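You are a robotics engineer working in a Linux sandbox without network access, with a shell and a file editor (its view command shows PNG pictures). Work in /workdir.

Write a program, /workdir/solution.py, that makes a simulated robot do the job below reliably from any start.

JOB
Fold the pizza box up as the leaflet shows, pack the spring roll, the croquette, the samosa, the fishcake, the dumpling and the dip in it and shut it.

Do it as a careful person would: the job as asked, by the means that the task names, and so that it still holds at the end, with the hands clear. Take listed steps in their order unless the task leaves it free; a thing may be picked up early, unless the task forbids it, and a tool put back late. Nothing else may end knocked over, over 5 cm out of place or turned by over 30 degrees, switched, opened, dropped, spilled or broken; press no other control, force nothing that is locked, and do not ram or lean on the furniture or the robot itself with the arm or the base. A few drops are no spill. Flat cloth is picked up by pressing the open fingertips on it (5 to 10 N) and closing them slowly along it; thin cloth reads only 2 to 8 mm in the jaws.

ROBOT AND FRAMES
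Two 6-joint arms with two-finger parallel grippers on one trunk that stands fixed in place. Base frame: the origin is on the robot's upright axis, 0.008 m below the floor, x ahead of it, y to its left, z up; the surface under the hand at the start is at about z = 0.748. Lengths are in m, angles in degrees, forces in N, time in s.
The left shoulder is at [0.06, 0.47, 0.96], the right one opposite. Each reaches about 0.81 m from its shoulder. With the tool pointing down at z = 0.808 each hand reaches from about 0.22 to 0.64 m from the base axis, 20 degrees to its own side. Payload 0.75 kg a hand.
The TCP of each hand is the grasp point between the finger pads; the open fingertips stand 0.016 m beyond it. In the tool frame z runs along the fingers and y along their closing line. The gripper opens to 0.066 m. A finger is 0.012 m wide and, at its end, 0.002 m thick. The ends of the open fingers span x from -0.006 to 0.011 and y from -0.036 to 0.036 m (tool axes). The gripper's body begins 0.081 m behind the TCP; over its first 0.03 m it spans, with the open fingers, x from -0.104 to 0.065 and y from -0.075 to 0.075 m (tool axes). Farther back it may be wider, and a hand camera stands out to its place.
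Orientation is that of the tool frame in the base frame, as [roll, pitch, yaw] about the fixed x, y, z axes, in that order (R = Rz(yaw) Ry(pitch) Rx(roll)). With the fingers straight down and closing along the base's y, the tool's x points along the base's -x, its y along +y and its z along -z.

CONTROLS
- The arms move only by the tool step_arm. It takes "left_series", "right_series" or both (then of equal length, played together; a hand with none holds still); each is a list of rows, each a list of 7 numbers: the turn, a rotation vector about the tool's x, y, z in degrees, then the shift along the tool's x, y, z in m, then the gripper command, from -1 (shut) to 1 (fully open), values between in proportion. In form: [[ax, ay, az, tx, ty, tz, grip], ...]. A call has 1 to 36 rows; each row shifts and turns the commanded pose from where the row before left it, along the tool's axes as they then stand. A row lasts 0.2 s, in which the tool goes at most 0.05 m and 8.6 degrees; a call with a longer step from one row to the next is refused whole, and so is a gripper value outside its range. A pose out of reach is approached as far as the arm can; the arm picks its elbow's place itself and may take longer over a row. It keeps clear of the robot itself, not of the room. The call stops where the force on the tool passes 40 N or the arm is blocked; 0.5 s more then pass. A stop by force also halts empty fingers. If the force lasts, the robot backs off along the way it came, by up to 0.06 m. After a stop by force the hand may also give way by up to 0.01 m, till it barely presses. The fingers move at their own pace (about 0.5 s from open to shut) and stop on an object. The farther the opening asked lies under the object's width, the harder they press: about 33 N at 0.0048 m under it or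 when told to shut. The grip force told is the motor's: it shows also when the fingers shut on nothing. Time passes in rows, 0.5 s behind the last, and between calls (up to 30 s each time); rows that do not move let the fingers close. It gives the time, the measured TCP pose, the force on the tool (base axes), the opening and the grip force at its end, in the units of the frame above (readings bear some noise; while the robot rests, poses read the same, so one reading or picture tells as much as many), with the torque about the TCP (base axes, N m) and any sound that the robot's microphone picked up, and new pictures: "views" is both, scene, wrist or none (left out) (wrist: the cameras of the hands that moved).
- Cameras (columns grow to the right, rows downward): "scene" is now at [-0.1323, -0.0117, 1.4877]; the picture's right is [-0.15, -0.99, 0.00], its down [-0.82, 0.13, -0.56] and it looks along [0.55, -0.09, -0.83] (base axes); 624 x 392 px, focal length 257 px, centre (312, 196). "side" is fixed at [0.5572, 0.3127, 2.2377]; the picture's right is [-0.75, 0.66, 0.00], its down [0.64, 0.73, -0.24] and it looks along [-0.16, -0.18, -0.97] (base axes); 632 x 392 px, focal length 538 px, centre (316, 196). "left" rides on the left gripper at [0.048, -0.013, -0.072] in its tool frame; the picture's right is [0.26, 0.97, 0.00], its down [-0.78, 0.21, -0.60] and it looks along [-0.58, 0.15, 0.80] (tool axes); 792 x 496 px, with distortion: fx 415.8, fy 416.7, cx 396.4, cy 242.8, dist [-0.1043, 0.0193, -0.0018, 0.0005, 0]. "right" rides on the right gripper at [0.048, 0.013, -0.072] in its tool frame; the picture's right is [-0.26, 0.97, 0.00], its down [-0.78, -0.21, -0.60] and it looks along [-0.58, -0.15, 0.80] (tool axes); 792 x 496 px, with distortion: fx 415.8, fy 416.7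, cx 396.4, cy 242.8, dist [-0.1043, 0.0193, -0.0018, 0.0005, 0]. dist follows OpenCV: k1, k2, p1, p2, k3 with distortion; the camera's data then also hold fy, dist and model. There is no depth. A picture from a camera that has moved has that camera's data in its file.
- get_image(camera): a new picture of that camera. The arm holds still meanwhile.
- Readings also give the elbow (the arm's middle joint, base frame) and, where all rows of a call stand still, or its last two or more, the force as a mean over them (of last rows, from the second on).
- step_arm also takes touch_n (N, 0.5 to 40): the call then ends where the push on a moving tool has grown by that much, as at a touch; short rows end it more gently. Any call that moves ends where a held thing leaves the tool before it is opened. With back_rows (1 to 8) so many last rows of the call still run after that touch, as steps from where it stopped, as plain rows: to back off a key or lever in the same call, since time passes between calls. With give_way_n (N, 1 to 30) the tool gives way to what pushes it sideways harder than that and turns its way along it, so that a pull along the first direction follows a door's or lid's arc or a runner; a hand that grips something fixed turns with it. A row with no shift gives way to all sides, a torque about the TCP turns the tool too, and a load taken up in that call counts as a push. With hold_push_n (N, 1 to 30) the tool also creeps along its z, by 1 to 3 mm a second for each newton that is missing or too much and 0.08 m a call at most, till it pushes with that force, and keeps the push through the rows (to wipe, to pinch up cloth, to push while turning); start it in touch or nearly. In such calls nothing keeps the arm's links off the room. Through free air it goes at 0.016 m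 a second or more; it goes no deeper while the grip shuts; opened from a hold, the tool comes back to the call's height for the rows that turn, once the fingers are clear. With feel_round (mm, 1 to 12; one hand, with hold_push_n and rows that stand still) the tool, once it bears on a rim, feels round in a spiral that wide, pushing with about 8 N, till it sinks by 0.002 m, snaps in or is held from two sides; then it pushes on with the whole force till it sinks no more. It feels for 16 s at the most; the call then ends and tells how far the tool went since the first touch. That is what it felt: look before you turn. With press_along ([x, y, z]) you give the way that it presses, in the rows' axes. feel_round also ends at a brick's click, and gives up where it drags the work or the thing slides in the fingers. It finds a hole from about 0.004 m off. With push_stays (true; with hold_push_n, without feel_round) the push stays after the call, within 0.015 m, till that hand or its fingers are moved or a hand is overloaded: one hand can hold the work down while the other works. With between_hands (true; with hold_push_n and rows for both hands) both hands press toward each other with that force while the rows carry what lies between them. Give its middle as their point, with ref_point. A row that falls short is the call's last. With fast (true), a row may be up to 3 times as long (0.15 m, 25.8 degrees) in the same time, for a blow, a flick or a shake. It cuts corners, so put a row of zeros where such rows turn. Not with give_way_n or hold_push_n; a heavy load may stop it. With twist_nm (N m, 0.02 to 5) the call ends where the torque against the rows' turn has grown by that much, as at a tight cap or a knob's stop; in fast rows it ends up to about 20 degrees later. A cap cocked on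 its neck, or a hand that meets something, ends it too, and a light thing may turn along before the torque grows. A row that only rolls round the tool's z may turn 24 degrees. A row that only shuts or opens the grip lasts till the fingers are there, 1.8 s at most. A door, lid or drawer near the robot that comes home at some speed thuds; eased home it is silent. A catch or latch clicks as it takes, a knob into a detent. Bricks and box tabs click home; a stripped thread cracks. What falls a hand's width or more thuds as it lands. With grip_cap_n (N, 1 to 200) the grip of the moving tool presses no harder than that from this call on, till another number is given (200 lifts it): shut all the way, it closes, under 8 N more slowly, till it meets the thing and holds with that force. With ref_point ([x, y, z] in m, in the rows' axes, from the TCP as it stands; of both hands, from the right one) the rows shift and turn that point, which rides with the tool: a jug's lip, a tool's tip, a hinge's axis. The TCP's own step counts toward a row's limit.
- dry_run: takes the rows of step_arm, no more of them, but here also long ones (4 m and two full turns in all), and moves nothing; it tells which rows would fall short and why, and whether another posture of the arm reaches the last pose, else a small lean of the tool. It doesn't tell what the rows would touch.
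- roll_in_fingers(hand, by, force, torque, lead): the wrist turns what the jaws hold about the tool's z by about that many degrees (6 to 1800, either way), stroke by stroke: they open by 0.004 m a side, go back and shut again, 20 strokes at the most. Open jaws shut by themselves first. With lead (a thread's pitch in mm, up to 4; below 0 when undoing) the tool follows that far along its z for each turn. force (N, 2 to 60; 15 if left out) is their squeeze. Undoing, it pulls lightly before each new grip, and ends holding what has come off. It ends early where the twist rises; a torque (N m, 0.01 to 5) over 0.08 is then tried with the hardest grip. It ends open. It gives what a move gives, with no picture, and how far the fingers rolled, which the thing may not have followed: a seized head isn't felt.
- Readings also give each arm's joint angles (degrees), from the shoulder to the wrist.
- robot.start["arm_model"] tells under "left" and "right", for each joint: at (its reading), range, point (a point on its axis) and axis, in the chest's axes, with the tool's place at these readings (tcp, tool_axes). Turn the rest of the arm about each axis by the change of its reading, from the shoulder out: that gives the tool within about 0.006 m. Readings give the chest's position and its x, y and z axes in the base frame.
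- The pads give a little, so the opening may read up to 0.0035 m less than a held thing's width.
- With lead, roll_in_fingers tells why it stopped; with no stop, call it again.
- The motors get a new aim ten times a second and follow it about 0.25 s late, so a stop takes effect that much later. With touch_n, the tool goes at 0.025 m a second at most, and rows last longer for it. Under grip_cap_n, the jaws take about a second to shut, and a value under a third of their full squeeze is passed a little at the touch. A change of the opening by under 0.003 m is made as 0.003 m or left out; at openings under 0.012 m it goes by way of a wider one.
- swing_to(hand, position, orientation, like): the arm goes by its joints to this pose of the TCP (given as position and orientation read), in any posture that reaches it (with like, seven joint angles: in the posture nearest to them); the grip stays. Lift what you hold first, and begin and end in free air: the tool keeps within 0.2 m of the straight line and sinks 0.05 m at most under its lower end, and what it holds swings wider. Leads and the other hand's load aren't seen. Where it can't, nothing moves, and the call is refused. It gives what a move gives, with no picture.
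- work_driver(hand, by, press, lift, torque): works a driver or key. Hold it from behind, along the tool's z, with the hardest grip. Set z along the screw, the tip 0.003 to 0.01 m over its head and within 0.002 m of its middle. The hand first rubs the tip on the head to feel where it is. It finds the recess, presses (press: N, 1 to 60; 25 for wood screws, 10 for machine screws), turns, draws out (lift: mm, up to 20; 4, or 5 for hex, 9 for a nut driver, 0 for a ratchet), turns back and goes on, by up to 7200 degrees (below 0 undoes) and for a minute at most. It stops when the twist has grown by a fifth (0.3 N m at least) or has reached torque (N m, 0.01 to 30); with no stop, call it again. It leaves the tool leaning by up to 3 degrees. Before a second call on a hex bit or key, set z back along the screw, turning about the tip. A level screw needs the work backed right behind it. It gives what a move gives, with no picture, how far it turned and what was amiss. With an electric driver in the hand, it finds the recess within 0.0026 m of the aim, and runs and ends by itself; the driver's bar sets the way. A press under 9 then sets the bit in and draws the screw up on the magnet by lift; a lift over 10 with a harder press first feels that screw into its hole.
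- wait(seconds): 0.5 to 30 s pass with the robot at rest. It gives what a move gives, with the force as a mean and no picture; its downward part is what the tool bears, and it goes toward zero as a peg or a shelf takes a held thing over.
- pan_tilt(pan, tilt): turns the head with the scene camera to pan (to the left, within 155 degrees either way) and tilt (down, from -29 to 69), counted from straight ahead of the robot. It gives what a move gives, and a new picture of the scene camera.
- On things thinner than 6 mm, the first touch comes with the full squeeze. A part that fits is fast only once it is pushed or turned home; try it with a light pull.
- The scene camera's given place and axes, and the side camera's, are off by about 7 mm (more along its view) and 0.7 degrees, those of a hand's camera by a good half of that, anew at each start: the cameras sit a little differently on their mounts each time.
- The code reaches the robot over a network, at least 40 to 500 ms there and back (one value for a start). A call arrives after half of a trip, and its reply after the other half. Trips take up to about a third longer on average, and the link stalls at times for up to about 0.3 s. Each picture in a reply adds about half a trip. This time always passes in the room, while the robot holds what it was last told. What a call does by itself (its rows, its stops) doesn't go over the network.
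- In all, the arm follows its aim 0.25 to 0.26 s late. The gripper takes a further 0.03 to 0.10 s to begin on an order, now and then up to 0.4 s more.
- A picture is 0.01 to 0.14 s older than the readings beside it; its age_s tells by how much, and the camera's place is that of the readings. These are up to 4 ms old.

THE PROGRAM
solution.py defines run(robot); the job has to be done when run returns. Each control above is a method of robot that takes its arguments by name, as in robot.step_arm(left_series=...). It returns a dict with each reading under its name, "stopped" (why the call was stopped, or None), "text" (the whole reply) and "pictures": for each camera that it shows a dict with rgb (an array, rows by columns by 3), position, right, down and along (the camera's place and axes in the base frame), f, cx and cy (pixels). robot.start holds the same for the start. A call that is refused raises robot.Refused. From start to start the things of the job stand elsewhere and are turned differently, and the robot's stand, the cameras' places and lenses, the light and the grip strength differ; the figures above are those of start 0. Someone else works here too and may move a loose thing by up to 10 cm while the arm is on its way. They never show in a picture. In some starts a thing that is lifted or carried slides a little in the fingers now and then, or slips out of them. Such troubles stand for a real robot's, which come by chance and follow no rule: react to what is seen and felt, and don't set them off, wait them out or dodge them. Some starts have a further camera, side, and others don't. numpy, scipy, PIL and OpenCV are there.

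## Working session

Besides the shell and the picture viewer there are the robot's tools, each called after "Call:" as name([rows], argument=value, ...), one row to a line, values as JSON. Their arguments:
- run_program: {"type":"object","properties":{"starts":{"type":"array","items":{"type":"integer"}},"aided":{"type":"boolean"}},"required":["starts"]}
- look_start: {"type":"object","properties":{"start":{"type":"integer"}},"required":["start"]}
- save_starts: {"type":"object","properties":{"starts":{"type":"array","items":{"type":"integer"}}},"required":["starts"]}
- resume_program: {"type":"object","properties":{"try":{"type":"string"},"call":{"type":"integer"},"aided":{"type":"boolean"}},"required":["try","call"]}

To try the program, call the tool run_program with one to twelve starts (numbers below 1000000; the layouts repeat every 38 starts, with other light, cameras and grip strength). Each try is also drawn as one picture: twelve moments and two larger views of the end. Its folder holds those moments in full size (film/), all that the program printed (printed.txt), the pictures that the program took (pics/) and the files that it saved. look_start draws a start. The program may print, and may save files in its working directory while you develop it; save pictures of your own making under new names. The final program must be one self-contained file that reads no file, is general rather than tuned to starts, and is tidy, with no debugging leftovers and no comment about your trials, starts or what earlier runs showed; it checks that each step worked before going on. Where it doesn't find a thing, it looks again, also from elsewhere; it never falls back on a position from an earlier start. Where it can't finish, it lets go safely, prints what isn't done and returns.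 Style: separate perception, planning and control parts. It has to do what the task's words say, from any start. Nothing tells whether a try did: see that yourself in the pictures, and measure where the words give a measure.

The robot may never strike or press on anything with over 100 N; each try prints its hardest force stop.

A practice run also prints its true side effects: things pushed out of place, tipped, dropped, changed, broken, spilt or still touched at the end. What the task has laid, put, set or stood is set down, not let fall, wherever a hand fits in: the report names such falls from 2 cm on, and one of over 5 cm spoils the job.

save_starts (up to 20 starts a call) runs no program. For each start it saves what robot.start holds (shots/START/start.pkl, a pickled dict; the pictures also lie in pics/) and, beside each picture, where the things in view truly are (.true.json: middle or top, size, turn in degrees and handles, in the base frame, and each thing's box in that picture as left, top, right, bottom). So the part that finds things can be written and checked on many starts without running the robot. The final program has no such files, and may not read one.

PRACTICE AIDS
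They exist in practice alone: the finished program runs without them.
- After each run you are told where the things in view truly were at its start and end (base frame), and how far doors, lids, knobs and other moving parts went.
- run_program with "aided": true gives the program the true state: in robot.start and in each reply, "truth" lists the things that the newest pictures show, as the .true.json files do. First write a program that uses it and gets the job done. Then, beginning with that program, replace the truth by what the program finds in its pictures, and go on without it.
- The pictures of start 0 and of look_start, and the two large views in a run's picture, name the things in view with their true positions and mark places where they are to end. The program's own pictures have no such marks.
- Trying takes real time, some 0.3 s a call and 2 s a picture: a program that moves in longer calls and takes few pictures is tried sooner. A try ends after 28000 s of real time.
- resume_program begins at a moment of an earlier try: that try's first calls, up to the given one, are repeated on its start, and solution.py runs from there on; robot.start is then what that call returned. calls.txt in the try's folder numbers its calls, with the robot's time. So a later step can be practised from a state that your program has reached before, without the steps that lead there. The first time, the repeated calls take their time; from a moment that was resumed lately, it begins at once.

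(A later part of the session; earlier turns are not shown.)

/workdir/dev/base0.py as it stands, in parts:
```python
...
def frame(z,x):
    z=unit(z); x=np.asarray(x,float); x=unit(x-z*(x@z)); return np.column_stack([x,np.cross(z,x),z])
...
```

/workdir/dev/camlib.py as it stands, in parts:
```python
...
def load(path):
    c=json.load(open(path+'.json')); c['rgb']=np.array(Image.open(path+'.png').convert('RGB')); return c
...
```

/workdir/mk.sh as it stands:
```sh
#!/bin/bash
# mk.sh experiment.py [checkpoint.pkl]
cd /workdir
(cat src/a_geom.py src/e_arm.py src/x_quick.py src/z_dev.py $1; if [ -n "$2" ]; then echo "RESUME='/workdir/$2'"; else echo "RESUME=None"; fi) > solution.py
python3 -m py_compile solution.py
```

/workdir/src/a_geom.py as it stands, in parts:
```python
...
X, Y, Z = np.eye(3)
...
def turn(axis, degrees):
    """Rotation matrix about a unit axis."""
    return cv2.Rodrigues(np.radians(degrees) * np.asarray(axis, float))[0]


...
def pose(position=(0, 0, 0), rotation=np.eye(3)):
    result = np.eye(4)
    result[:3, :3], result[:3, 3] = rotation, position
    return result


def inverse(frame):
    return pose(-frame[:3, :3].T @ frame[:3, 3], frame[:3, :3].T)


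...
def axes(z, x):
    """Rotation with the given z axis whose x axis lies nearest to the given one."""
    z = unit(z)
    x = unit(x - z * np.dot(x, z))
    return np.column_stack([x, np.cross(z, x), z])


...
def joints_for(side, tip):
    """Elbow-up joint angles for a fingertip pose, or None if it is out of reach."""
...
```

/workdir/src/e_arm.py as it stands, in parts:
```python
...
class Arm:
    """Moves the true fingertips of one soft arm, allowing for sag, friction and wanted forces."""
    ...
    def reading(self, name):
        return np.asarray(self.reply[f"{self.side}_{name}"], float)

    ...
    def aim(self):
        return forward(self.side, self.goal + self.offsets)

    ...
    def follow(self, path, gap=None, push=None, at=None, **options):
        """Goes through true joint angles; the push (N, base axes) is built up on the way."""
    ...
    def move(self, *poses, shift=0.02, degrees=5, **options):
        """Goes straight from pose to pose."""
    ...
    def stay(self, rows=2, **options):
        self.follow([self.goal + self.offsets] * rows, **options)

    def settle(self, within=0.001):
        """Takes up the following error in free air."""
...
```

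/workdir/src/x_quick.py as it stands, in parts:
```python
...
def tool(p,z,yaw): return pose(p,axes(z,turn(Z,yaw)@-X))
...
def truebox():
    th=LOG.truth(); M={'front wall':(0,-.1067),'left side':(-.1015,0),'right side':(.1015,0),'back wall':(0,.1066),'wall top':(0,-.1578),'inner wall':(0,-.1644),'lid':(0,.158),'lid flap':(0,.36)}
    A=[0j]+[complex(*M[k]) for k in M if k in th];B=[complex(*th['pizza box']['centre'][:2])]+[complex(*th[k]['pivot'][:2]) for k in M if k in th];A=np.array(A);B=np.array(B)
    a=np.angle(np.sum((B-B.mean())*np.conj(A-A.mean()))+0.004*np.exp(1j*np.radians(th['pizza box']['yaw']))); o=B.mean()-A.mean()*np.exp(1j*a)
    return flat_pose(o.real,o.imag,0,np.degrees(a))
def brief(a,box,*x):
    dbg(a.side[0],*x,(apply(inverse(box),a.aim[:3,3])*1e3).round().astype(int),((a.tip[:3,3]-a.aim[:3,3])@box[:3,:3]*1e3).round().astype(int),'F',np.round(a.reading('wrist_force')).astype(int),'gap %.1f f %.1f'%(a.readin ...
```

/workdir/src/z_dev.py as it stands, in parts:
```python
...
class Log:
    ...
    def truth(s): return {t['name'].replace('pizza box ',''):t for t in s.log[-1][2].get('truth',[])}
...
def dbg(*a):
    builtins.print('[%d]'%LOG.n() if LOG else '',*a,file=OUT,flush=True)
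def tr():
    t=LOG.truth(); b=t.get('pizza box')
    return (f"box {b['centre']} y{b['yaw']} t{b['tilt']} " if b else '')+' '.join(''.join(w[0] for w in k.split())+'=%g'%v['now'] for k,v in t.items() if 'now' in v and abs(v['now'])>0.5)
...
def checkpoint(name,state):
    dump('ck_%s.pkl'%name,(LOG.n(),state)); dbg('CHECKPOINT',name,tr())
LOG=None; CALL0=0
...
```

Call:
run_program(starts=[8], aided=true)

```text
start 8: the program ran to its end; ended at 214 s after 122 calls; force stops 0; side effects: none; picture: runs/016_start8/film.png
truly, at the start (base frame, m): pizza box middle [0.416, 0.12, 0.745], turned -4.0 degrees; spring roll middle [0.392, -0.221, 0.765], turned -85.0 degrees; pizza box inside top [0.416, 0.122, 0.746], turned -4.0 degrees; croquette middle [0.461, -0.26, 0.766], turned -94.0 degrees; samosa middle [0.474, -0.174, 0.763], turned -79.0 degrees; fishcake middle [0.541, -0.264, 0.762], turned -89.0 degrees; dumpling middle [0.554, -0.179, 0.766], turned -97.0 degrees; dip middle [0.625, -0.218, 0.769], turned -74.0 degrees; pizza box left front ear middle [0.28, -0.002, 0.745], turned to -0.0 degrees (shut 90.0, open 0.0); pizza box left side middle [0.289, 0.13, 0.745], turned to 0.0 degrees (shut 90.0, open 0.0); pizza box front wall middle [0.406, -0.012, 0.745], turned to -0.0 degrees (shut 90.0, open 0.0); chopping board middle [0.51, -0.219, 0.748], turned -89.0 degrees; pizza box wall top middle [0.404, -0.04, 0.745], turned to -0.0 degrees (shut 90.0, open 0.0); pizza box inner wall middle [0.402, -0.069, 0.745], turned to 0.0 degrees (shut 90.0, open 0.0); pizza box left back ear middle [0.3, 0.261, 0.745], turned to 0.0 degrees (shut 90.0, open 0.0); pizza box right front ear middle [0.533, -0.022, 0.745], turned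 to -0.0 degrees (shut 90.0, open 0.0)
truly, at the end (base frame, m): pizza box middle [0.334, 0.133, 0.745], turned -5.0 degrees; spring roll middle [0.392, -0.221, 0.765], turned -85.0 degrees; pizza box inside top [0.334, 0.135, 0.746], turned -5.0 degrees; croquette middle [0.461, -0.26, 0.766], turned -94.0 degrees; samosa middle [0.474, -0.174, 0.763], turned -79.0 degrees; fishcake middle [0.541, -0.264, 0.762], turned -89.0 degrees; dumpling middle [0.554, -0.179, 0.766], turned -97.0 degrees; dip middle [0.625, -0.218, 0.769], turned -74.0 degrees; pizza box right side middle [0.448, 0.124, 0.767], turned to 60.1 degrees (shut 90.0, open 0.0); pizza box right back ear middle [0.458, 0.255, 0.767], turned to 0.1 degrees (shut 90.0, open 0.0); pizza box back wall middle [0.345, 0.265, 0.745], turned to 0.0 degrees (shut 90.0, open 0.0); pizza box right front ear middle [0.437, -0.008, 0.767], turned to -0.0 degrees (shut 90.0, open 0.0); pizza box inner wall middle [0.319, -0.056, 0.745], turned to -0.0 degrees (shut 90.0, open 0.0); pizza box wall top middle [0.321, -0.028, 0.745], turned to -0.0 degrees (shut 90.0, open 0.0); pizza box right lid wing middle [0.472, 0.386, 0.745], turned to 0.0 degrees (shut 90.0, open 0.0); pizza box front wall middle [0.323, 0.001, 0.745], turned to 0.2 degrees (shut 90.0, open 0.0)
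truly, parts that move: pizza box left front ear turns from 90 (shut) to 0 (open) degrees: -0 at the start, -0 to -0 on the way, -0 at the end; pizza box left side turns from 90 (shut) to 0 (open) degrees: 0 at the start, 0 to 0 on the way, -0 at the end; pizza box front wall turns from 90 (shut) to 0 (open) degrees: -0 at the start, -0 to 0.4 on the way, 0.2 at the end; pizza box wall top turns from 90 (shut) to 0 (open) degrees: -0 at the start, -0 to -0 on the way, -0 at the end; pizza box inner wall turns from 90 (shut) to 0 (open) degrees: 0 at the start, 0 to 0 on the way, -0 at the end; pizza box left back ear turns from 90 (shut) to 0 (open) degrees: 0 at the start, 0 to 0 on the way, 0 at the end; pizza box right front ear turns from 90 (shut) to 0 (open) degrees: -0 at the start, -0 to -0 on the way, -0 at the end; pizza box back wall turns from 90 (shut) to 0 (open) degrees: -0 at the start, -0 to 0.1 on the way, 0 at the end
```

```bash
cd /workdir; cat $(ls -d runs/* | tail -1)/out.txt
```

```text
[23] cal [ 0.0008 -0.0016 -0.0011 -0.476 ] [-1.389   0.0239  0.252   2.603  -2.0084 -0.8495 -0.0023  0.0016  0.0007 -0.0003  0.0002 -0.0026] [ 0.4603  0.8974 -0.9551 -2.9553  1.9482 -4.3941  0.0048  0.0084  0.0133 -0.0041  0.0019 -0.0028] 1.5346345342369323
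[23] CHECKPOINT cal box [0.416, 0.12, 0.745] y-4.0 t0 
[30] over roll -2.2 in -9.8 15.6 gap 66.0 f 0.1 [13 -8 -2] M -0.05 0.0
[33] sq roll -2.6 in -10.3 3.5 gap 62.4 f 14.7 [ 3 -2 27] M -0.70 0.4
[34] 6 roll 5.5 in -10.1 3.5 gap 61.9 f 14.1 [ 8 -4 26] M -0.98 10.5
[35] 14 roll 14.2 in -9.9 3.8 gap 61.2 f 14.4 [ 9 -6 25] M -0.90 21.3
[36] 22 roll 21.8 in -9.6 3.8 gap 60.0 f 14.4 [ 8 -5 26] M -0.83 30.7
[37] 30 roll 28.7 in 1.3 4.2 gap 11.0 f 0.0 [-5  0 17] M -0.06 11.8
[38] open roll 30.0 in -10.9 6.1 gap 66.0 f 0.1 [-3  3 -1] M 0.03 11.8
[39] free roll -0.1 in -9.7 96.5 gap 66.0 f 0.2 [-10   7  -1] M -0.01 11.8
[46] over roll -2.2 in -10.2 17.6 gap 66.0 f 0.1 [11 -8 -2] M 0.00 11.8
[49] sq roll -2.7 in -10.0 3.5 gap 60.5 f 16.4 [ 7 -5 26] M -0.85 12.1
[50] 6 roll 6.0 in -9.9 3.5 gap 59.5 f 13.9 [ 7 -3 26] M -0.83 23.1
[51] 14 roll 14.2 in -10.0 3.7 gap 58.6 f 13.8 [ 9 -5 25] M -0.78 33.6
[52] 22 roll 22.3 in -5.4 4.3 gap 48.5 f 7.1 [10 -5 23] M -0.46 38.9
[53] 30 roll 30.2 in -6.6 4.9 gap 46.1 f 15.6 [13 -7 22] M -0.42 46.0
[54] open roll 30.1 in -11.8 5.0 gap 66.0 f 0.0 [-6  4  2] M 0.01 17.9
[55] free roll 0.0 in -11.5 97.5 gap 66.0 f 0.1 [-9  6 -1] M 0.03 17.9
[62] over roll -2.5 in -10.2 15.1 gap 66.0 f 0.0 [-3  1  1] M 0.08 17.9
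[65] sq roll -2.6 in -8.9 3.5 gap 57.8 f 14.9 [ 6 -4 26] M -0.76 18.4
[66] 6 roll 6.1 in -8.6 3.7 gap 56.9 f 14.8 [ 3 -1 24] M -0.52 29.5
[67] 14 roll 14.3 in -3.6 4.0 gap 48.2 f 9.8 [ 6 -3 20] M -0.28 37.9
[68] 22 roll 22.4 in -2.2 3.9 gap 44.4 f 15.9 [13 -7 20] M -0.43 44.8
[69] 30 roll 30.3 in -3.7 4.3 gap 43.9 f 15.5 [12 -6 23] M -0.41 52.9
[70] open roll 30.3 in -9.8 4.6 gap 66.0 f 0.2 [-5  5  4] M -0.04 22.1
[71] free roll 0.1 in -10.4 97.8 gap 66.0 f 0.0 [-9  5  0] M 0.04 22.1
[78] over roll -2.4 in -9.8 17.8 gap 66.0 f 0.0 [ 1 -1  0] M 0.00 22.1
[81] sq roll -2.6 in -8.5 3.7 gap 57.1 f 16.5 [ 4 -3 28] M -0.87 22.7
[82] 6 roll 5.6 in -8.4 3.6 gap 55.7 f 15.1 [ 6 -3 27] M -0.71 33.3
[83] 14 roll 14.2 in -2.1 3.9 gap 45.1 f 9.5 [ 8 -3 19] M -0.15 40.8
[84] 22 roll 22.6 in -2.5 4.4 gap 42.7 f 15.7 [13 -7 22] M -0.42 48.6
[85] 30 roll 30.5 in -3.1 4.7 gap 42.5 f 14.8 [12 -8 22] M -0.34 56.7
[86] open roll 30.1 in -7.1 6.3 gap 65.5 f 0.0 [-5  3  2] M 0.04 24.8
[87] free roll -0.2 in -10.0 98.1 gap 65.5 f 0.1 [-9  6  0] M 0.00 24.8
[94] over roll -2.2 in -9.5 17.6 gap 65.5 f 0.1 [ 8 -6 -3] M 0.06 24.8
[97] sq roll -2.7 in -10.7 3.5 gap 57.8 f 14.4 [ 5 -3 26] M -0.82 25.0
[98] 6 roll 5.6 in -10.6 3.8 gap 56.4 f 13.4 [ 6 -4 25] M -0.63 36.1
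[99] 14 roll 14.1 in -6.8 4.0 gap 48.7 f 7.2 [ 7 -4 20] M -0.31 46.7
[100] 22 roll 22.4 in -2.2 4.3 gap 40.8 f 14.7 [11 -6 23] M -0.43 53.7
[101] 30 roll 30.3 in -4.2 5.1 gap 39.8 f 15.0 [12 -6 22] M -0.24 62.2
[102] open roll 30.3 in -10.6 6.5 gap 66.0 f 0.0 [-5  3  1] M -0.01 29.2
[103] free roll -0.0 in -11.1 98.7 gap 66.0 f 0.1 [-7  4  0] M -0.02 29.2
[110] over roll -2.5 in -15.8 14.2 gap 66.0 f 0.1 [-7  4  2] M 0.04 29.2
[113] sq roll -2.7 in -11.8 3.7 gap 54.2 f 10.1 [ 3 -2 26] M -0.71 34.4
[114] 6 roll 4.8 in -10.7 3.9 gap 39.8 f 8.4 [ 0  0 29] M -0.75 61.9
[115] 14 roll 12.7 in -10.1 3.8 gap 20.4 f 2.9 [-3  1 29] M -0.51 92.1
[116] 22 roll 22.0 in -3.7 4.9 gap 1.9 f 25.0 [ 7 -4 21] M 0.11 111.0
[117] 30 roll 30.4 in -6.7 4.8 gap 2.2 f 16.3 [11 -7 20] M 0.10 119.0
[118] open roll 30.4 in -12.3 9.6 gap 65.5 f 0.0 [-4  2  1] M -0.01 60.5
[119] free roll -0.1 in -14.5 97.9 gap 65.5 f 0.0 [-8  4  0] M 0.01 60.1
[120] box [0.334, 0.133, 0.745] y-5.0 t0 rs=60.1
[121] box [0.334, 0.133, 0.745] y-5.0 t0 rs=60.1
[122] box [0.334, 0.133, 0.745] y-5.0 t0 rs=60.1
[122] CHECKPOINT far box [0.334, 0.133, 0.745] y-5.0 t0 rs=60.1
```

```bash
cd /workdir; cat > dev/e15.py <<'EOF'
def main(robot,state):
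    arms,off=state; a=arms['left']
    robot.get_image(camera='scene'); box=off@truebox(); ax=-Y
    def G(th,r,y=0.05): return box@pose((0.1015,y,0.0015),turn(ax,th-90))@pose((0,0,r),tool(Z,-Z,-90)[:3,:3])
    a.move(G(75,0.1),G(75,0.012),gap=0.05); a.stay(3,gap=0,grip_cap_n=20); brief(a,box,'grip'); a.move(G(90,0.012)); robot.get_image(camera='left'); brief(a,box)
    box=pose((0.085,-0.01,0))@box; a.move(G(90,0.012),shift=0.01); brief(a,box,'moved',tr())
    for th,t in((119,0),(119,30),(119,30),(128,0),(136,0)):
        a.stay(3,gap=0); a.move(G(th,0.012),degrees=3); brief(a,box,th)
        if t: robot.wait(seconds=t); dbg(tr())
        a.move(G(85,0.012)); a.stay(3,gap=0.066); brief(a,box,'open')
    a.move(G(85,0.1)); robot.get_image(camera='scene'); box=off@truebox(); robot.get_image(camera='left')
    def Q(th,r,o=0.004): return box@tool(np.array((0.1015,0.03,0.0015))+turn(ax,th)@(r,0,-o),-Z,-90)
    a.move(Q(60,0.1,0.03),gap=0); dbg(tr())
    robot.get_image(camera='scene')
    checkpoint('b',(arms,off))
EOF
./mk.sh dev/e15.py runs/016_start8/ck_far.pkl
```

```text
(no output)
```

Call:
resume_program(try="016_start8", call=122, aided=true)

```text
start 8: the program ran to its end; ended at 340 s after 31 calls; force stops 0; side effects: none; picture: runs/017_start8/film.png
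truly, at the start (base frame, m): pizza box middle [0.416, 0.12, 0.745], turned -4.0 degrees; spring roll middle [0.392, -0.221, 0.765], turned -85.0 degrees; pizza box inside top [0.416, 0.122, 0.746], turned -4.0 degrees; croquette middle [0.461, -0.26, 0.766], turned -94.0 degrees; samosa middle [0.474, -0.174, 0.763], turned -79.0 degrees; fishcake middle [0.541, -0.264, 0.762], turned -89.0 degrees; dumpling middle [0.554, -0.179, 0.766], turned -97.0 degrees; dip middle [0.625, -0.218, 0.769], turned -74.0 degrees; pizza box left front ear middle [0.28, -0.002, 0.745], turned to -0.0 degrees (shut 90.0, open 0.0); pizza box left side middle [0.289, 0.13, 0.745], turned to 0.0 degrees (shut 90.0, open 0.0); pizza box front wall middle [0.406, -0.012, 0.745], turned to -0.0 degrees (shut 90.0, open 0.0); chopping board middle [0.51, -0.219, 0.748], turned -89.0 degrees; pizza box wall top middle [0.404, -0.04, 0.745], turned to -0.0 degrees (shut 90.0, open 0.0); pizza box inner wall middle [0.402, -0.069, 0.745], turned to 0.0 degrees (shut 90.0, open 0.0); pizza box left back ear middle [0.3, 0.261, 0.745], turned to 0.0 degrees (shut 90.0, open 0.0); pizza box right front ear middle [0.533, -0.022, 0.745], turned to -0.0 degrees (shut 90.0, open 0.0)
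truly, at the end (base frame, m): pizza box middle [0.422, 0.13, 0.745], turned -5.0 degrees; spring roll middle [0.392, -0.221, 0.765], turned -85.0 degrees; pizza box inside top [0.422, 0.132, 0.746], turned -5.0 degrees; croquette middle [0.461, -0.26, 0.766], turned -94.0 degrees; samosa middle [0.474, -0.174, 0.763], turned -79.0 degrees; fishcake middle [0.541, -0.264, 0.762], turned -89.0 degrees; dumpling middle [0.554, -0.179, 0.766], turned -97.0 degrees; dip middle [0.625, -0.218, 0.769], turned -74.0 degrees; pizza box right side middle [0.53, 0.121, 0.769], turned to 73.7 degrees (shut 90.0, open 0.0); pizza box right back ear middle [0.542, 0.252, 0.769], turned to -0.4 degrees (shut 90.0, open 0.0); pizza box back wall middle [0.433, 0.262, 0.745], turned to 0.0 degrees (shut 90.0, open 0.0); pizza box right front ear middle [0.519, -0.011, 0.769], turned to -0.3 degrees (shut 90.0, open 0.0); pizza box inner wall middle [0.406, -0.059, 0.745], turned to -0.0 degrees (shut 90.0, open 0.0); pizza box front wall middle [0.411, -0.002, 0.745], turned to 0.6 degrees (shut 90.0, open 0.0); pizza box wall top middle [0.409, -0.03, 0.745], turned to -0.0 degrees (shut 90.0, open 0.0); pizza box leaflet middle [0.782, 0.09, 0.876], turned -76.0 degrees
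truly, parts that move: pizza box left front ear turns from 90 (shut) to 0 (open) degrees: -0 at the start, -0 to -0 on the way, -0 at the end; pizza box left side turns from 90 (shut) to 0 (open) degrees: 0 at the start, 0 to 0.5 on the way, 0.4 at the end; pizza box front wall turns from 90 (shut) to 0 (open) degrees: -0 at the start, -0 to 0.7 on the way, 0.6 at the end; pizza box wall top turns from 90 (shut) to 0 (open) degrees: -0 at the start, -0 to -0 on the way, -0 at the end; pizza box inner wall turns from 90 (shut) to 0 (open) degrees: 0 at the start, 0 to 0 on the way, -0 at the end; pizza box left back ear turns from 90 (shut) to 0 (open) degrees: 0 at the start, 0 to 0 on the way, 0 at the end; pizza box right front ear turns from 90 (shut) to 0 (open) degrees: -0 at the start, -0.3 to -0 on the way, -0.3 at the end; pizza box back wall turns from 90 (shut) to 0 (open) degrees: -0 at the start, -0.3 to 0.3 on the way, 0 at the end
ack (most recent call last):
  File "solution.py", line 349, in run
    try: main(LOG,state)
         ~~~~^^^^^^^^^^^
  File "solution.py", line 364, in main
    a.move(Q(60,0.1,0.03),gap=0); dbg(tr())
    ~~~~~~^^^^^^^^^^^^^^^^^^^^^^
  File "solution.py", line 222, in move
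    raise Setback(f"a pose is out of the {self.side} arm's reach")
<run_path>.Setback: a pose is out of the left arm's reach
```

```bash
cd /workdir; cat $(ls -d runs/* | tail -1)/out.txt
```

```text
[125] l grip [105  50  13] [-1  0 -2] F [-3  2  9] gap 2.2 f 20.3 0 rs=73.5
[127] l [101  50  14] [ 2 -1  1] F [ 7 -4 -3] gap 2.2 f 20.6 1 rs=88.2
[128] l moved box [0.418, 0.124, 0.745] y-4.0 t0 rs=88.7 [102  50  13] [ 0  1 -1] F [-8  5  2] gap 2.2 f 20.2 0 rs=88.7
[130] l 119 [96 50 12] [ 2 -1  0] F [ 6 -5 -4] gap 2.2 f 20.9 0 rs=116.5
[132] l open [103  50  13] [ 2 -1 -1] F [-7  4  1] gap 66.0 f 0.1 0 rs=62.8
[134] l 119 [96 50 12] [2 0 1] F [ 6 -5 -3] gap 2.2 f 20.4 0 rs=116.2
[135] box [0.418, 0.125, 0.746] y-4.0 t1 rs=116.3
[137] l open [103  50  13] [ 4 -2 -1] F [0 0 1] gap 66.0 f 0.0 0 rs=67.4
[139] l 119 [96 50 12] [ 3 -1 -1] F [ 5 -4 -3] gap 2.2 f 20.7 0 rs=117
[140] box [0.42, 0.125, 0.745] y-4.0 t0 rs=117
[142] l open [103  50  13] [ 3 -1  0] F [-11   7   1] gap 66.0 f 0.1 0 rs=68.2
[144] l 128 [94 50 11] [ 3 -1  1] F [ 5 -3 -3] gap 2.2 f 20.6 0 rs=125.5
[146] l open [103  50  13] [ 4 -2 -1] F [-2  0  2] gap 66.0 f 0.0 0 rs=70.3 fw=0.7
[148] l 136 [93 50 10] [ 4 -1  1] F [ 1 -1  4] gap 2.2 f 20.6 0 rs=133.7
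[150] l open [103  50  13] [ 5 -1  0] F [-5  4  1] gap 66.0 f 0.0 0 rs=73.7 fw=0.6
[153] Traceback (most recent call last):
  File "solution.py", line 349, in run
    try: main(LOG,state)
         ~~~~^^^^^^^^^^^
  File "solution.py", line 364, in main
    a.move(Q(60,0.1,0.03),gap=0); dbg(tr())
    ~~~~~~^^^^^^^^^^^^^^^^^^^^^^
  File "solution.py", line 222, in move
    raise Setback(f"a pose is out of the {self.side} arm's reach")
<run_path>.Setback: a pose is out of the left arm's reach
```

```bash
cd /workdir; python3 - <<'EOF'
import pickle
l=pickle.load(open('runs/017_start8/log.pkl','rb'))
for i,(n,k,r) in enumerate(l):
    if 'left_moment' in r and i in(3,4,6,8,9,10,12,13,14,15,22,23,24,26,27,28): print(i+122,r['left_moment'],r['left_wrist_force'],[t['now'] for t in r['truth'] if t['name'].endswith('right side')])
EOF
cat > dev/e16.py <<'EOF'
def main(robot,state):
    arms,off=state; a=arms['left']
    robot.get_image(camera='scene'); box=off@truebox(); ax=-Y
    def G(th,r,y=0.05): return box@pose((0.1015,y,0.0015),turn(ax,th-90))@pose((0,0,r),tool(Z,-Z,-90)[:3,:3])
    a.move(G(75,0.1),G(75,0.012),gap=0.05); a.stay(3,gap=0,grip_cap_n=20); brief(a,box,'grip'); a.move(G(90,0.012)); robot.get_image(camera='left'); brief(a,box)
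    box=pose((0.085,-0.01,0))@box; a.move(G(90,0.012),shift=0.01); brief(a,box,'moved',tr())
    a.move(G(136,0.012),degrees=3); a.move(G(85,0.012)); a.stay(3,gap=0.066); a.move(G(90,0.1)); brief(a,box,'open')
    robot.get_image(camera='scene'); box=off@truebox(); robot.get_image(camera='left')
    r=arms['right']; H=lambda z:box@tool((0.03,-0.135,z),(0,0.6,-1),90)
    r.move(H(0.06),H(0.015),gap=0.066); r.settle(); r.move(H(0.003),shift=0.005); r.stay(3,push=-20*Z); brief(r,box,tr())
    checkpoint('held',(arms,off))
    def Q(th,r,o=0.003): return box@tool(np.array((0.1015,0.05,0.0015))+turn(ax,th)@(r,0,-o),-Z,-90)
    a.move(box@tool((0.135,0.05,0.08),-Z,-90),gap=0); a.move(box@tool((0.135,0.05,0.04),-Z,-90)); a.settle()
    for th in (70,90,110,130,150): a.move(Q(th,0.04),shift=0.005); brief(a,box,th,a.reading('moment'))
    for top,N,t in((150,0,0),(165,0,0),(174,10,0),(174,10,10)):
        a.move(*[Q(th,0.04) for th in np.linspace(150 if top==150 else 60,top,8)],shift=0.01)
        if N: a.stay(3,push=-N*Z)
        if t: robot.wait(seconds=t)
        brief(a,box,'top',top)
        a.move(*[Q(th,0.04) for th in np.linspace(top,60,8)],shift=0.01,push=0); brief(a,box,'back',tr())
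    robot.get_image(camera='left')
EOF
./mk.sh dev/e16.py runs/016_start8/ck_far.pkl
```

```text
125 [0.04, 0.01, 0.0] [-2.7, 1.5, 9.2] [73.5]
126 [0.1, 0.16, -0.13] [6.6, -4.4, -3.0] [88.1]
128 [0.03, 0.03, 0.06] [-8.5, 4.8, 1.7] [88.7]
130 [0.15, 0.21, 0.02] [6.1, -4.9, -3.9] [116.5]
131 [0.02, 0.03, 0.03] [-9.0, 5.2, 1.6] [84.3]
132 [-0.02, -0.06, 0.07] [-7.4, 4.0, 1.3] [62.8]
134 [0.13, 0.21, 0.08] [5.9, -4.9, -2.8] [116.2]
135 [0.08, 0.2, 0.0] [6.8, -4.1, -2.9] [116.3]
136 [-0.02, 0.04, 0.09] [-9.8, 5.7, 1.4] [84.6]
137 [0.01, -0.05, 0.08] [0.0, -0.2, 1.1] [67.4]
144 [0.15, 0.13, 0.04] [4.8, -3.2, -3.1] [125.5]
145 [0.0, 0.03, 0.03] [-10.1, 5.0, 0.7] [84.8]
146 [0.04, -0.01, 0.09] [-2.4, 0.5, 2.1] [70.3]
148 [0.08, 0.18, 0.04] [1.0, -1.1, 3.8] [133.7]
149 [0.03, 0.03, -0.03] [-9.2, 5.5, 2.4] [85.0]
150 [-0.02, -0.03, 0.04] [-4.6, 3.6, 1.2] [73.7]
```

Call:
resume_program(try="016_start8", call=122, aided=true)

```text
start 8: the program ran to its end; ended at 297 s after 42 calls; force stops 0; side effects: pizza box front is still touched; picture: runs/018_start8/film.png
truly, at the start (base frame, m): pizza box middle [0.416, 0.12, 0.745], turned -4.0 degrees; spring roll middle [0.392, -0.221, 0.765], turned -85.0 degrees; pizza box inside top [0.416, 0.122, 0.746], turned -4.0 degrees; croquette middle [0.461, -0.26, 0.766], turned -94.0 degrees; samosa middle [0.474, -0.174, 0.763], turned -79.0 degrees; fishcake middle [0.541, -0.264, 0.762], turned -89.0 degrees; dumpling middle [0.554, -0.179, 0.766], turned -97.0 degrees; dip middle [0.625, -0.218, 0.769], turned -74.0 degrees; pizza box left front ear middle [0.28, -0.002, 0.745], turned to -0.0 degrees (shut 90.0, open 0.0); pizza box left side middle [0.289, 0.13, 0.745], turned to 0.0 degrees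 (shut 90.0, open 0.0); pizza box front wall middle [0.406, -0.012, 0.745], turned to -0.0 degrees (shut 90.0, open 0.0); chopping board middle [0.51, -0.219, 0.748], turned -89.0 degrees; pizza box wall top middle [0.404, -0.04, 0.745], turned to -0.0 degrees (shut 90.0, open 0.0); pizza box inner wall middle [0.402, -0.069, 0.745], turned to 0.0 degrees (shut 90.0, open 0.0); pizza box left back ear middle [0.3, 0.261, 0.745], turned to 0.0 degrees (shut 90.0, open 0.0); pizza box right front ear middle [0.533, -0.022, 0.745], turned to -0.0 degrees (shut 90.0, open 0.0)
truly, at the end (base frame, m): pizza box middle [0.418, 0.127, 0.745], turned -4.0 degrees; spring roll middle [0.392, -0.221, 0.765], turned -85.0 degrees; pizza box inside top [0.418, 0.128, 0.746], turned -4.0 degrees; croquette middle [0.461, -0.26, 0.766], turned -94.0 degrees; samosa middle [0.474, -0.174, 0.763], turned -79.0 degrees; fishcake middle [0.541, -0.264, 0.762], turned -89.0 degrees; dumpling middle [0.554, -0.179, 0.766], turned -97.0 degrees; dip middle [0.625, -0.218, 0.769], turned -74.0 degrees; pizza box front wall middle [0.41, -0.005, 0.745], turned to -0.0 degrees (shut 90.0, open 0.0); pizza box wall top middle [0.408, -0.034, 0.745], turned to 0.3 degrees (shut 90.0, open 0.0); pizza box right side middle [0.517, 0.12, 0.77], turned to 95.0 degrees (shut 90.0, open 0.0); pizza box inner wall middle [0.406, -0.063, 0.745], turned to -0.0 degrees (shut 90.0, open 0.0); pizza box right back ear middle [0.543, 0.244, 0.772], turned to -38.9 degrees (shut 90.0, open 0.0); pizza box right front ear middle [0.527, -0.007, 0.772], turned to -38.7 degrees (shut 90.0, open 0.0); pizza box left front ear middle [0.283, 0.003, 0.745], turned to 0.3 degrees (shut 90.0, open 0.0); pizza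 box back wall middle [0.427, 0.259, 0.745], turned to -0.0 degrees (shut 90.0, open 0.0)
truly, parts that move: pizza box left front ear turns from 90 (shut) to 0 (open) degrees: -0 at the start, -0 to 0.3 on the way, 0.3 at the end; pizza box left side turns from 90 (shut) to 0 (open) degrees: 0 at the start, 0 to 0.5 on the way, 0.5 at the end; pizza box front wall turns from 90 (shut) to 0 (open) degrees: -0 at the start, -0 to 0.3 on the way, -0 at the end; pizza box wall top turns from 90 (shut) to 0 (open) degrees: -0 at the start, -0 to 0.3 on the way, 0.3 at the end; pizza box inner wall turns from 90 (shut) to 0 (open) degrees: 0 at the start, 0 to 0 on the way, -0 at the end; pizza box left back ear turns from 90 (shut) to 0 (open) degrees: 0 at the start, 0 to 0 on the way, 0 at the end; pizza box right front ear turns from 90 (shut) to 0 (open) degrees: -0 at the start, -74.1 to -0 on the way, -38.7 at the end; pizza box right side turns from 90 (shut) to 0 (open) degrees: 60.1 at the start, 60.1 to 161.1 on the way, 95 at the end
```

```bash
cd /workdir; cat $(ls -d runs/* | tail -1)/out.txt
```

```text
[125] l grip [105  50  13] [-1  0 -3] F [-3  1  6] gap 2.2 f 20.2 0 rs=73.7
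[127] l [101  50  14] [ 2 -1  2] F [ 6 -5 -3] gap 2.2 f 20.5 1 rs=87.5
[128] l moved box [0.418, 0.123, 0.746] y-4.0 t1 rs=88.1 [102  50  13] [ 0  0 -1] F [-8  4  2] gap 2.2 f 20.2 1 rs=88.1
[132] l open [101  50 101] [3 0 2] F [10 -6 -1] gap 66.0 f 0.1 0 rs=69.6
[141] r box [0.421, 0.126, 0.745] y-4.0 t0 rs=69.6 [  30 -135    3] [2 0 2] F [ 0 -3 24] gap 66.0 f 0.0 0 rs=69.6
[141] CHECKPOINT held box [0.421, 0.126, 0.745] y-4.0 t0 rs=69.6
[148] l 70 [ 0.05  0.02 -0.1 ] [118  50  38] [ 1 -1  7] F [11 -6  0] gap 0.0 f 5.2 0 rs=77
[149] l 90 [ 0.04  0.02 -0.11] [104  50  41] [ 2 -1  5] F [13 -6 -2] gap 0.0 f 5.7 0 rs=92.2
[150] l 110 [-0.02  0.   -0.1 ] [91 50 40] [0 0 5] F [12 -6 -3] gap 0.0 f 5.6 0 rs=109.4
[151] l 130 [-0.03  0.04 -0.13] [78 50 34] [4 0 8] F [14 -7 -2] gap 0.0 f 5.2 0 rs=120.3 rfe=-13.6
[152] l 150 [ 0.06 -0.05 -0.11] [68 50 24] [10  0 16] F [13 -6  2] gap 0.0 f 5.6 0 rs=126 rfe=-22
[153] l top 150 [68 50 24] [ 9  0 16] F [12 -6  3] gap 0.0 f 5.4 0 rs=126.6 rfe=-22.9
[154] l back box [0.42, 0.126, 0.745] y-4.0 t0 rs=75.4 rfe=-9.1 [124  50  35] [ 0 -1  2] F [-7  4  2] gap 0.0 f 5.2 0 rs=75.4 rfe=-9.1
[155] l top 165 [64 50 15] [13  2 22] F [5 0 9] gap 0.0 f 5.0 0 rs=130 rfe=-26.7
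[156] l back box [0.42, 0.126, 0.745] y-4.0 t0 rs=76.5 rfe=-10.6 [124  50  35] [-1 -1  2] F [-10   6   2] gap 0.0 f 5.3 0 rs=76.5 rfe=-10.6
[158] l top 174 [62 50  9] [13  2 19] F [ 8 -1 26] gap 0.0 f 5.4 0 rs=139.7 rfe=-37.6 rbe=-3
[159] l back box [0.418, 0.126, 0.745] y-4.0 t0 rs=79.8 rfe=-17.2 rbe=-0.8 [124  50  35] [-2  0  0] F [-10   5   1] gap 0.0 f 5.1 0 rs=79.8 rfe=-17.2 rbe=-0.8
[162] l top 174 [62 50  9] [11  1 17] F [10 -3 23] gap 0.0 f 5.1 0 rs=161.1 rfe=-74.1 rbe=-74.5
[163] l back box [0.418, 0.127, 0.745] y-4.0 t0 rs=95 rbe=-38.9 rfe=-38.7 [124  50  35] [-4 -2 -1] F [-10   6   0] gap 0.0 f 5.4 0 rs=95 rbe=-38.9 rfe=-38.7
```

```bash
cd /workdir; cat > src/b_box.py <<'EOF'

# ---------------------------------------------------------------------------
# Box model
# ---------------------------------------------------------------------------
# The box frame lies in the middle of the floor panel, half way through the card,
# with y toward the lid. Outlines are given as on the flat blank.

CARD = 0.003
Panel = namedtuple("Panel", "parent crease outward width outline")


def box_panels():
    def mirrored(half):
        return half + [(-x, y) for x, y in reversed(half)]

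    def add(name, parent, crease, outward, outline):
        corners = np.array([(x, y, 0) for x, y in outline])
        if np.cross(corners, np.roll(corners, -1, 0))[:, 2].sum() < 0:
            corners = corners[::-1]
        crease = np.array([*crease, 0])
        panels[name] = Panel(parent, crease, outward, ((corners - crease) @ outward).max(), corners)

    panels = {}
    add("floor", None, (0, 0), X, mirrored([(0.1015, -0.1067), (0.1015, 0.1066)]))
    add("front wall", "floor", (0, -0.1067), -Y, mirrored([(0.103, -0.1067), (0.103, -0.1578)]))
    add("wall top", "front wall", (0, -0.1578), -Y, mirrored([(0.103, -0.1578), (0.0985, -0.1644)]))
    add("inner wall", "wall top", (0, -0.1644), -Y, mirrored([(0.0985, -0.1644), (0.0965, -0.2127)]))
    add("back wall", "floor", (0, 0.1066), Y, mirrored([(0.102, 0.1066), (0.102, 0.158)]))
    add("lid", "back wall", (0, 0.158), Y, mirrored([(0.0965, 0.158), (0.0965, 0.36)]))
    add("lid flap", "lid", (0, 0.36), Y, mirrored([(0.093, 0.36), (0.083, 0.403)]))
    for name, s in ("near", -1), ("far", 1):
        def sided(outline):
            return [(s * x, y) for x, y in outline]

        add(f"{name} side", "floor", (s * 0.1015, 0), s * X,
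            sided([(0.1015, -0.1032), (0.1529, -0.1032), (0.1529, 0.1032), (0.1015, 0.1032)]))
        for end, e, tip in ("front", -1, 0.162), ("back", 1, 0.1605):
            add(f"{name} {end} ear", f"{name} side", (s * 0.1285, e * 0.1032), e * Y,
                sided([(0.1055, e * 0.1032), (0.1515, e * 0.1032), (0.1515, e * (tip - 0.02)),
                       (0.142, e * tip), (0.1055, e * tip)]))
        add(f"{name} wing", "lid", (s * 0.0965, 0.273), s * X,
            sided([(0.0965, 0.163), (0.104, 0.1645), (0.113, 0.1695), (0.122, 0.178), (0.132, 0.193),
                   (0.141, 0.21), (0.141, 0.337), (0.0965, 0.3535)]))
    return panels


PANELS = box_panels()


def fold_axis(name):
    return np.cross(PANELS[name].outward, Z)


class Box:
    """Where the box is and how far each crease is folded (degrees)."""

    def __init__(self, frame, angles=None):
        self.frame = frame
        self.angles = {name: 0.0 for name in PANELS} | (angles or {})

    def folded(self, angles):
        return Box(self.frame, self.angles | angles)

    def placed(self, frame):
        return Box(frame, self.angles)

    def panel_frame(self, name):
        """Takes a panel's points from the flat blank to the base frame."""
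        panel = PANELS[name]
        if panel.parent is None:
            return self.frame
        fold = pose(panel.crease, turn(fold_axis(name), self.angles[name])) @ pose(-panel.crease)
        return self.panel_frame(panel.parent) @ fold

    def crease_frame(self, name, angle):
        """Frame in the middle of a crease: x runs out along the panel folded by the angle, z is its inner face."""
        panel = PANELS[name]
        return self.folded({name: angle}).panel_frame(name) @ pose(panel.crease, axes(Z, panel.outward))
EOF
sed -i '1i from collections import namedtuple\n' src/a_geom.py
sed -i 's#src/a_geom.py src/e_arm.py#src/a_geom.py src/b_box.py src/e_arm.py#' mk.sh
cat >> src/x_quick.py <<'EOF'
def tname(n): return n.replace('near','left').replace('far','right').replace('wing','lid wing')
class W:
    def __init__(s,arms,box): s.arms=arms; s.off=box@inverse(truebox()); s.box=Box(box)
    def look(s,cam='scene'):
        for c in ('scene',cam):
            LOG.get_image(camera=c); t=LOG.truth()
            if c=='scene': s.box.frame=s.off@truebox()@pose(Z*CARD/2)
            for n in PANELS:
                if tname(n) in t: s.box.angles[n]=t[tname(n)]['now']
            if cam=='scene': break
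        return s.box
def spin(a,T):
    c=[T,T@pose(rotation=turn(Z,180))]; q=[joints_for(a.side,t) for t in c]
    return 0 if abs(q[0][5])<=abs(q[1][5]) else 180
def goto(a,T,h=0.12,**k):
    z=max(T[2,3],0.745+h); up=a.aim.copy(); up[2,3]=max(z,up[2,3]); a.move(up,**k); U=T.copy(); U[2,3]=z
    q0,q1=a.goal+a.offsets,joints_for(a.side,U); a.follow(np.linspace(q0,q1,int(abs(q1-q0).max()/6)+2)[1:]); a.move(T)
def ratchet(w,a,name,along,bm,stop=99):
    wd=PANELS[name].width; gap=lambda:float(a.reading('finger_gap'))
    for cycle in range(7):
        box=w.look(a.side); th=box.angles[name]; C=box.crease_frame(name,0)@pose(Y*along); reach=wd*np.cos(np.radians(th))+0.0015*np.sin(np.radians(th)); d=0.062-reach
        if th>stop: return
        R0=axes(-Z,Y); R0=R0@turn(Z,spin(a,C@pose(rotation=R0))); e=-X@R0
        def P(z,b,g): return C@pose((-d,0,z+CARD/2),turn(-Y,b))@pose(X*g/2,R0)
        (goto if cycle==0 else Arm.move)(a,P(0.05,-2.5,0.066),gap=0.066); a.move(P(0.012,-2.5,0.066)); a.settle(); LOG.get_image(camera=a.side)
        a.move(P(0,-2.5,0.066),shift=0.005); a.stay(3,push=-25*Z,at=e*0.033)
        a.move(*[P(0,-2.5,0.062)]*2,gap=0.055,grip_cap_n=15 if th<8 else 11); brief(a,C,'sq')
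        for b in np.linspace(-2.5,bm,5)[1:]:
            g=gap(); a.move(P(0,b,g-0.001),degrees=4,at=e*g/2,gap=g-0.007); brief(a,C,round(b))
            if gap()<g-0.005: break
        if gap()<g-0.005 and th>15:
            for i in range(8):
                g=gap(); a.move(P(0,b,max(g-0.01,0)),gap=g-0.012,at=e*g/2,push=-15*Z); brief(a,C,'close')
                if gap()>g-0.003 or gap()<0.025: break
            if gap()<0.025:
                a.move(P(0.004,b,gap()),push=0); a.stay(3,gap=0,grip_cap_n=15); brief(a,C,'grip'); a.move(P(0.004,0,0.025)); a.stay(2,gap=0.066); a.move(P(0.07,0,0.066)); return
        a.move(P(0,0,gap()),degrees=4,gap=gap()+0.008); a.move(P(0,0,0.066),gap=0.066,push=0)
        a.move(P(0.05,0,0.066)); brief(a,C,'free')
def overfold(w,a,name,along,top,hold):
    box=w.look(a.side); wd=PANELS[name].width; R0=axes(-X,Y); R0=R0@turn(Z,spin(a,box.crease_frame(name,90)@pose(Y*along,R0)))
    G=lambda th,r:box.crease_frame(name,th)@pose((r,along,0),R0)
    th=box.angles[name]; C=box.crease_frame(name,90); out=wd*np.cos(np.radians(th))/2; S=lambda r:C@pose((r,along,-out),R0)
    a.move(S(0.07),S(0.006),gap=0.066); a.move(G(90,0.006),gap=0,grip_cap_n=15,shift=0.004); a.stay(); brief(a,C,'grip')
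    a.move(G(125,0.008),degrees=4); a.move(G(80,0.008)); a.stay(2,gap=0.02); r=wd-0.02
    a.move(G(75,r),shift=0.006); a.stay(3,gap=0,grip_cap_n=25); brief(a,C,'regrip')
    a.move(*[G(t,r) for t in np.linspace(75,top,14)]); brief(a,C,'top'); LOG.wait(seconds=hold)
    a.move(*[G(t,r) for t in np.linspace(top,82,10)]); a.stay(2,gap=0.03); a.move(G(90,0.07)); brief(a,C,'done',tr())
def ear(w,a,name,top,hold):
    box=w.look(a.side); up=np.sign(box.crease_frame(name,0)[2,1]); R0=axes(-up*Y,X); R0=R0@turn(Z,spin(a,box.crease_frame(name,75)@pose(rotation=R0))); par=PANELS[name].parent
    G=lambda th,h,b=box:b.crease_frame(name,th)@pose((0.04,up*h,0),R0)
    goto(a,G(0,0.045),gap=0.03); a.move(G(0,0.005)); a.settle(); a.stay(3,gap=0,grip_cap_n=20); LOG.get_image(camera=a.side); brief(a,box.frame,'grip')
    b=box.folded({par:88}); a.move(*[G(t,0.005,b) for t in np.linspace(0,top,28)],degrees=8); brief(a,box.frame,'top',tr()); LOG.wait(seconds=hold)
    a.move(*[G(t,0.005,b) for t in np.linspace(top,82,10)],degrees=8); a.stay(2,gap=0.03); a.move(G(82,0.045)); brief(a,box.frame,'done',tr())
EOF
cat > dev/e17.py <<'EOF'
def main(robot,state):
    w=W(*state); L=w.arms['left']
    for n,al,bm in(('far side',0.04,35),('near side',-0.04,40)):
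        ratchet(w,L,n,al,bm); overfold(w,L,n,al,143,20); checkpoint(n.split()[0],w)
    for n in ('near front ear','far front ear','far back ear','near back ear'): ear(w,L,n,155,8)
    checkpoint('ears',w)
EOF
./mk.sh dev/e17.py runs/016_start8/ck_cal.pkl
```

```text
(no output)
```

Call:
resume_program(try="016_start8", call=23, aided=true)

```text
start 8: the program ran to its end; ended at 220 s after 145 calls; force stops 0; side effects: pizza box is still touched; picture: runs/019_start8/film.png
truly, at the start (base frame, m): pizza box middle [0.416, 0.12, 0.745], turned -4.0 degrees; spring roll middle [0.392, -0.221, 0.765], turned -85.0 degrees; pizza box inside top [0.416, 0.122, 0.746], turned -4.0 degrees; croquette middle [0.461, -0.26, 0.766], turned -94.0 degrees; samosa middle [0.474, -0.174, 0.763], turned -79.0 degrees; fishcake middle [0.541, -0.264, 0.762], turned -89.0 degrees; dumpling middle [0.554, -0.179, 0.766], turned -97.0 degrees; dip middle [0.625, -0.218, 0.769], turned -74.0 degrees; pizza box left front ear middle [0.28, -0.002, 0.745], turned to -0.0 degrees (shut 90.0, open 0.0); pizza box left side middle [0.289, 0.13, 0.745], turned to 0.0 degrees (shut 90.0, open 0.0); pizza box front wall middle [0.406, -0.012, 0.745], turned to -0.0 degrees (shut 90.0, open 0.0); chopping board middle [0.51, -0.219, 0.748], turned -89.0 degrees; pizza box wall top middle [0.404, -0.04, 0.745], turned to -0.0 degrees (shut 90.0, open 0.0); pizza box inner wall middle [0.402, -0.069, 0.745], turned to 0.0 degrees (shut 90.0, open 0.0); pizza box left back ear middle [0.3, 0.261, 0.745], turned to 0.0 degrees (shut 90.0, open 0.0); pizza box right front ear middle [0.533, -0.022, 0.745], turned to -0.0 degrees (shut 90.0, open 0.0)
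truly, at the end (base frame, m): pizza box middle [0.38, 0.126, 0.745], turned -7.0 degrees; spring roll middle [0.392, -0.221, 0.765], turned -85.0 degrees; pizza box inside top [0.38, 0.127, 0.746], turned -7.0 degrees; croquette middle [0.461, -0.26, 0.766], turned -94.0 degrees; samosa middle [0.474, -0.174, 0.763], turned -79.0 degrees; fishcake middle [0.541, -0.264, 0.762], turned -89.0 degrees; dumpling middle [0.554, -0.179, 0.766], turned -97.0 degrees; dip middle [0.625, -0.218, 0.769], turned -74.0 degrees; pizza box left side middle [0.254, 0.141, 0.745], turned to 0.1 degrees (shut 90.0, open 0.0); pizza box left back ear middle [0.27, 0.272, 0.745], turned to 0.6 degrees (shut 90.0, open 0.0); pizza box back wall middle [0.396, 0.257, 0.745], turned to 0.0 degrees (shut 90.0, open 0.0); pizza box left front ear middle [0.238, 0.009, 0.745], turned to 0.0 degrees (shut 90.0, open 0.0); pizza box front wall middle [0.364, -0.006, 0.745], turned to 0.1 degrees (shut 90.0, open 0.0); pizza box inner wall middle [0.358, -0.063, 0.745], turned to 0.0 degrees (shut 90.0, open 0.0); pizza box left lid wing middle [0.295, 0.401, 0.745], turned to 0.2 degrees (shut 90.0, open 0.0); pizza box wall top middle [0.361, -0.034, 0.745], turned to -0.0 degrees (shut 90.0, open 0.0)
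truly, parts that move: pizza box left front ear turns from 90 (shut) to 0 (open) degrees: -0 at the start, -0 to -0 on the way, 0 at the end; pizza box left side turns from 90 (shut) to 0 (open) degrees: 0 at the start, 0 to 0.1 on the way, 0.1 at the end; pizza box front wall turns from 90 (shut) to 0 (open) degrees: -0 at the start, -0 to 0.2 on the way, 0.1 at the end; pizza box wall top turns from 90 (shut) to 0 (open) degrees: -0 at the start, -0 to -0 on the way, -0 at the end; pizza box inner wall turns from 90 (shut) to 0 (open) degrees: 0 at the start, 0 to 0 on the way, 0 at the end; pizza box left back ear turns from 90 (shut) to 0 (open) degrees: 0 at the start, 0 to 0.6 on the way, 0.6 at the end; pizza box right front ear turns from 90 (shut) to 0 (open) degrees: -0 at the start, -11.2 to -0 on the way, -1.2 at the end; pizza box back wall turns from 90 (shut) to 0 (open) degrees: -0 at the start, -0.1 to 0.1 on the way, 0 at the end
06, in stay
    self.follow([self.goal + self.offsets] * rows, **options)
    ~~~~~~~~~~~^^^^^^^^^^^^^^^^^^^^^^^^^^^^^^^^^^^^^^^^^^^^^^
  File "solution.py", line 287, in follow
    raise Setback(f"the {self.side} arm was held up: {self.reply['stopped'] or short[0]}")
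<run_path>.Setback: the left arm was held up: row 3 (row 3: the arm would meet the robot's body; short by 0.004 m and 1.0 degrees)
```

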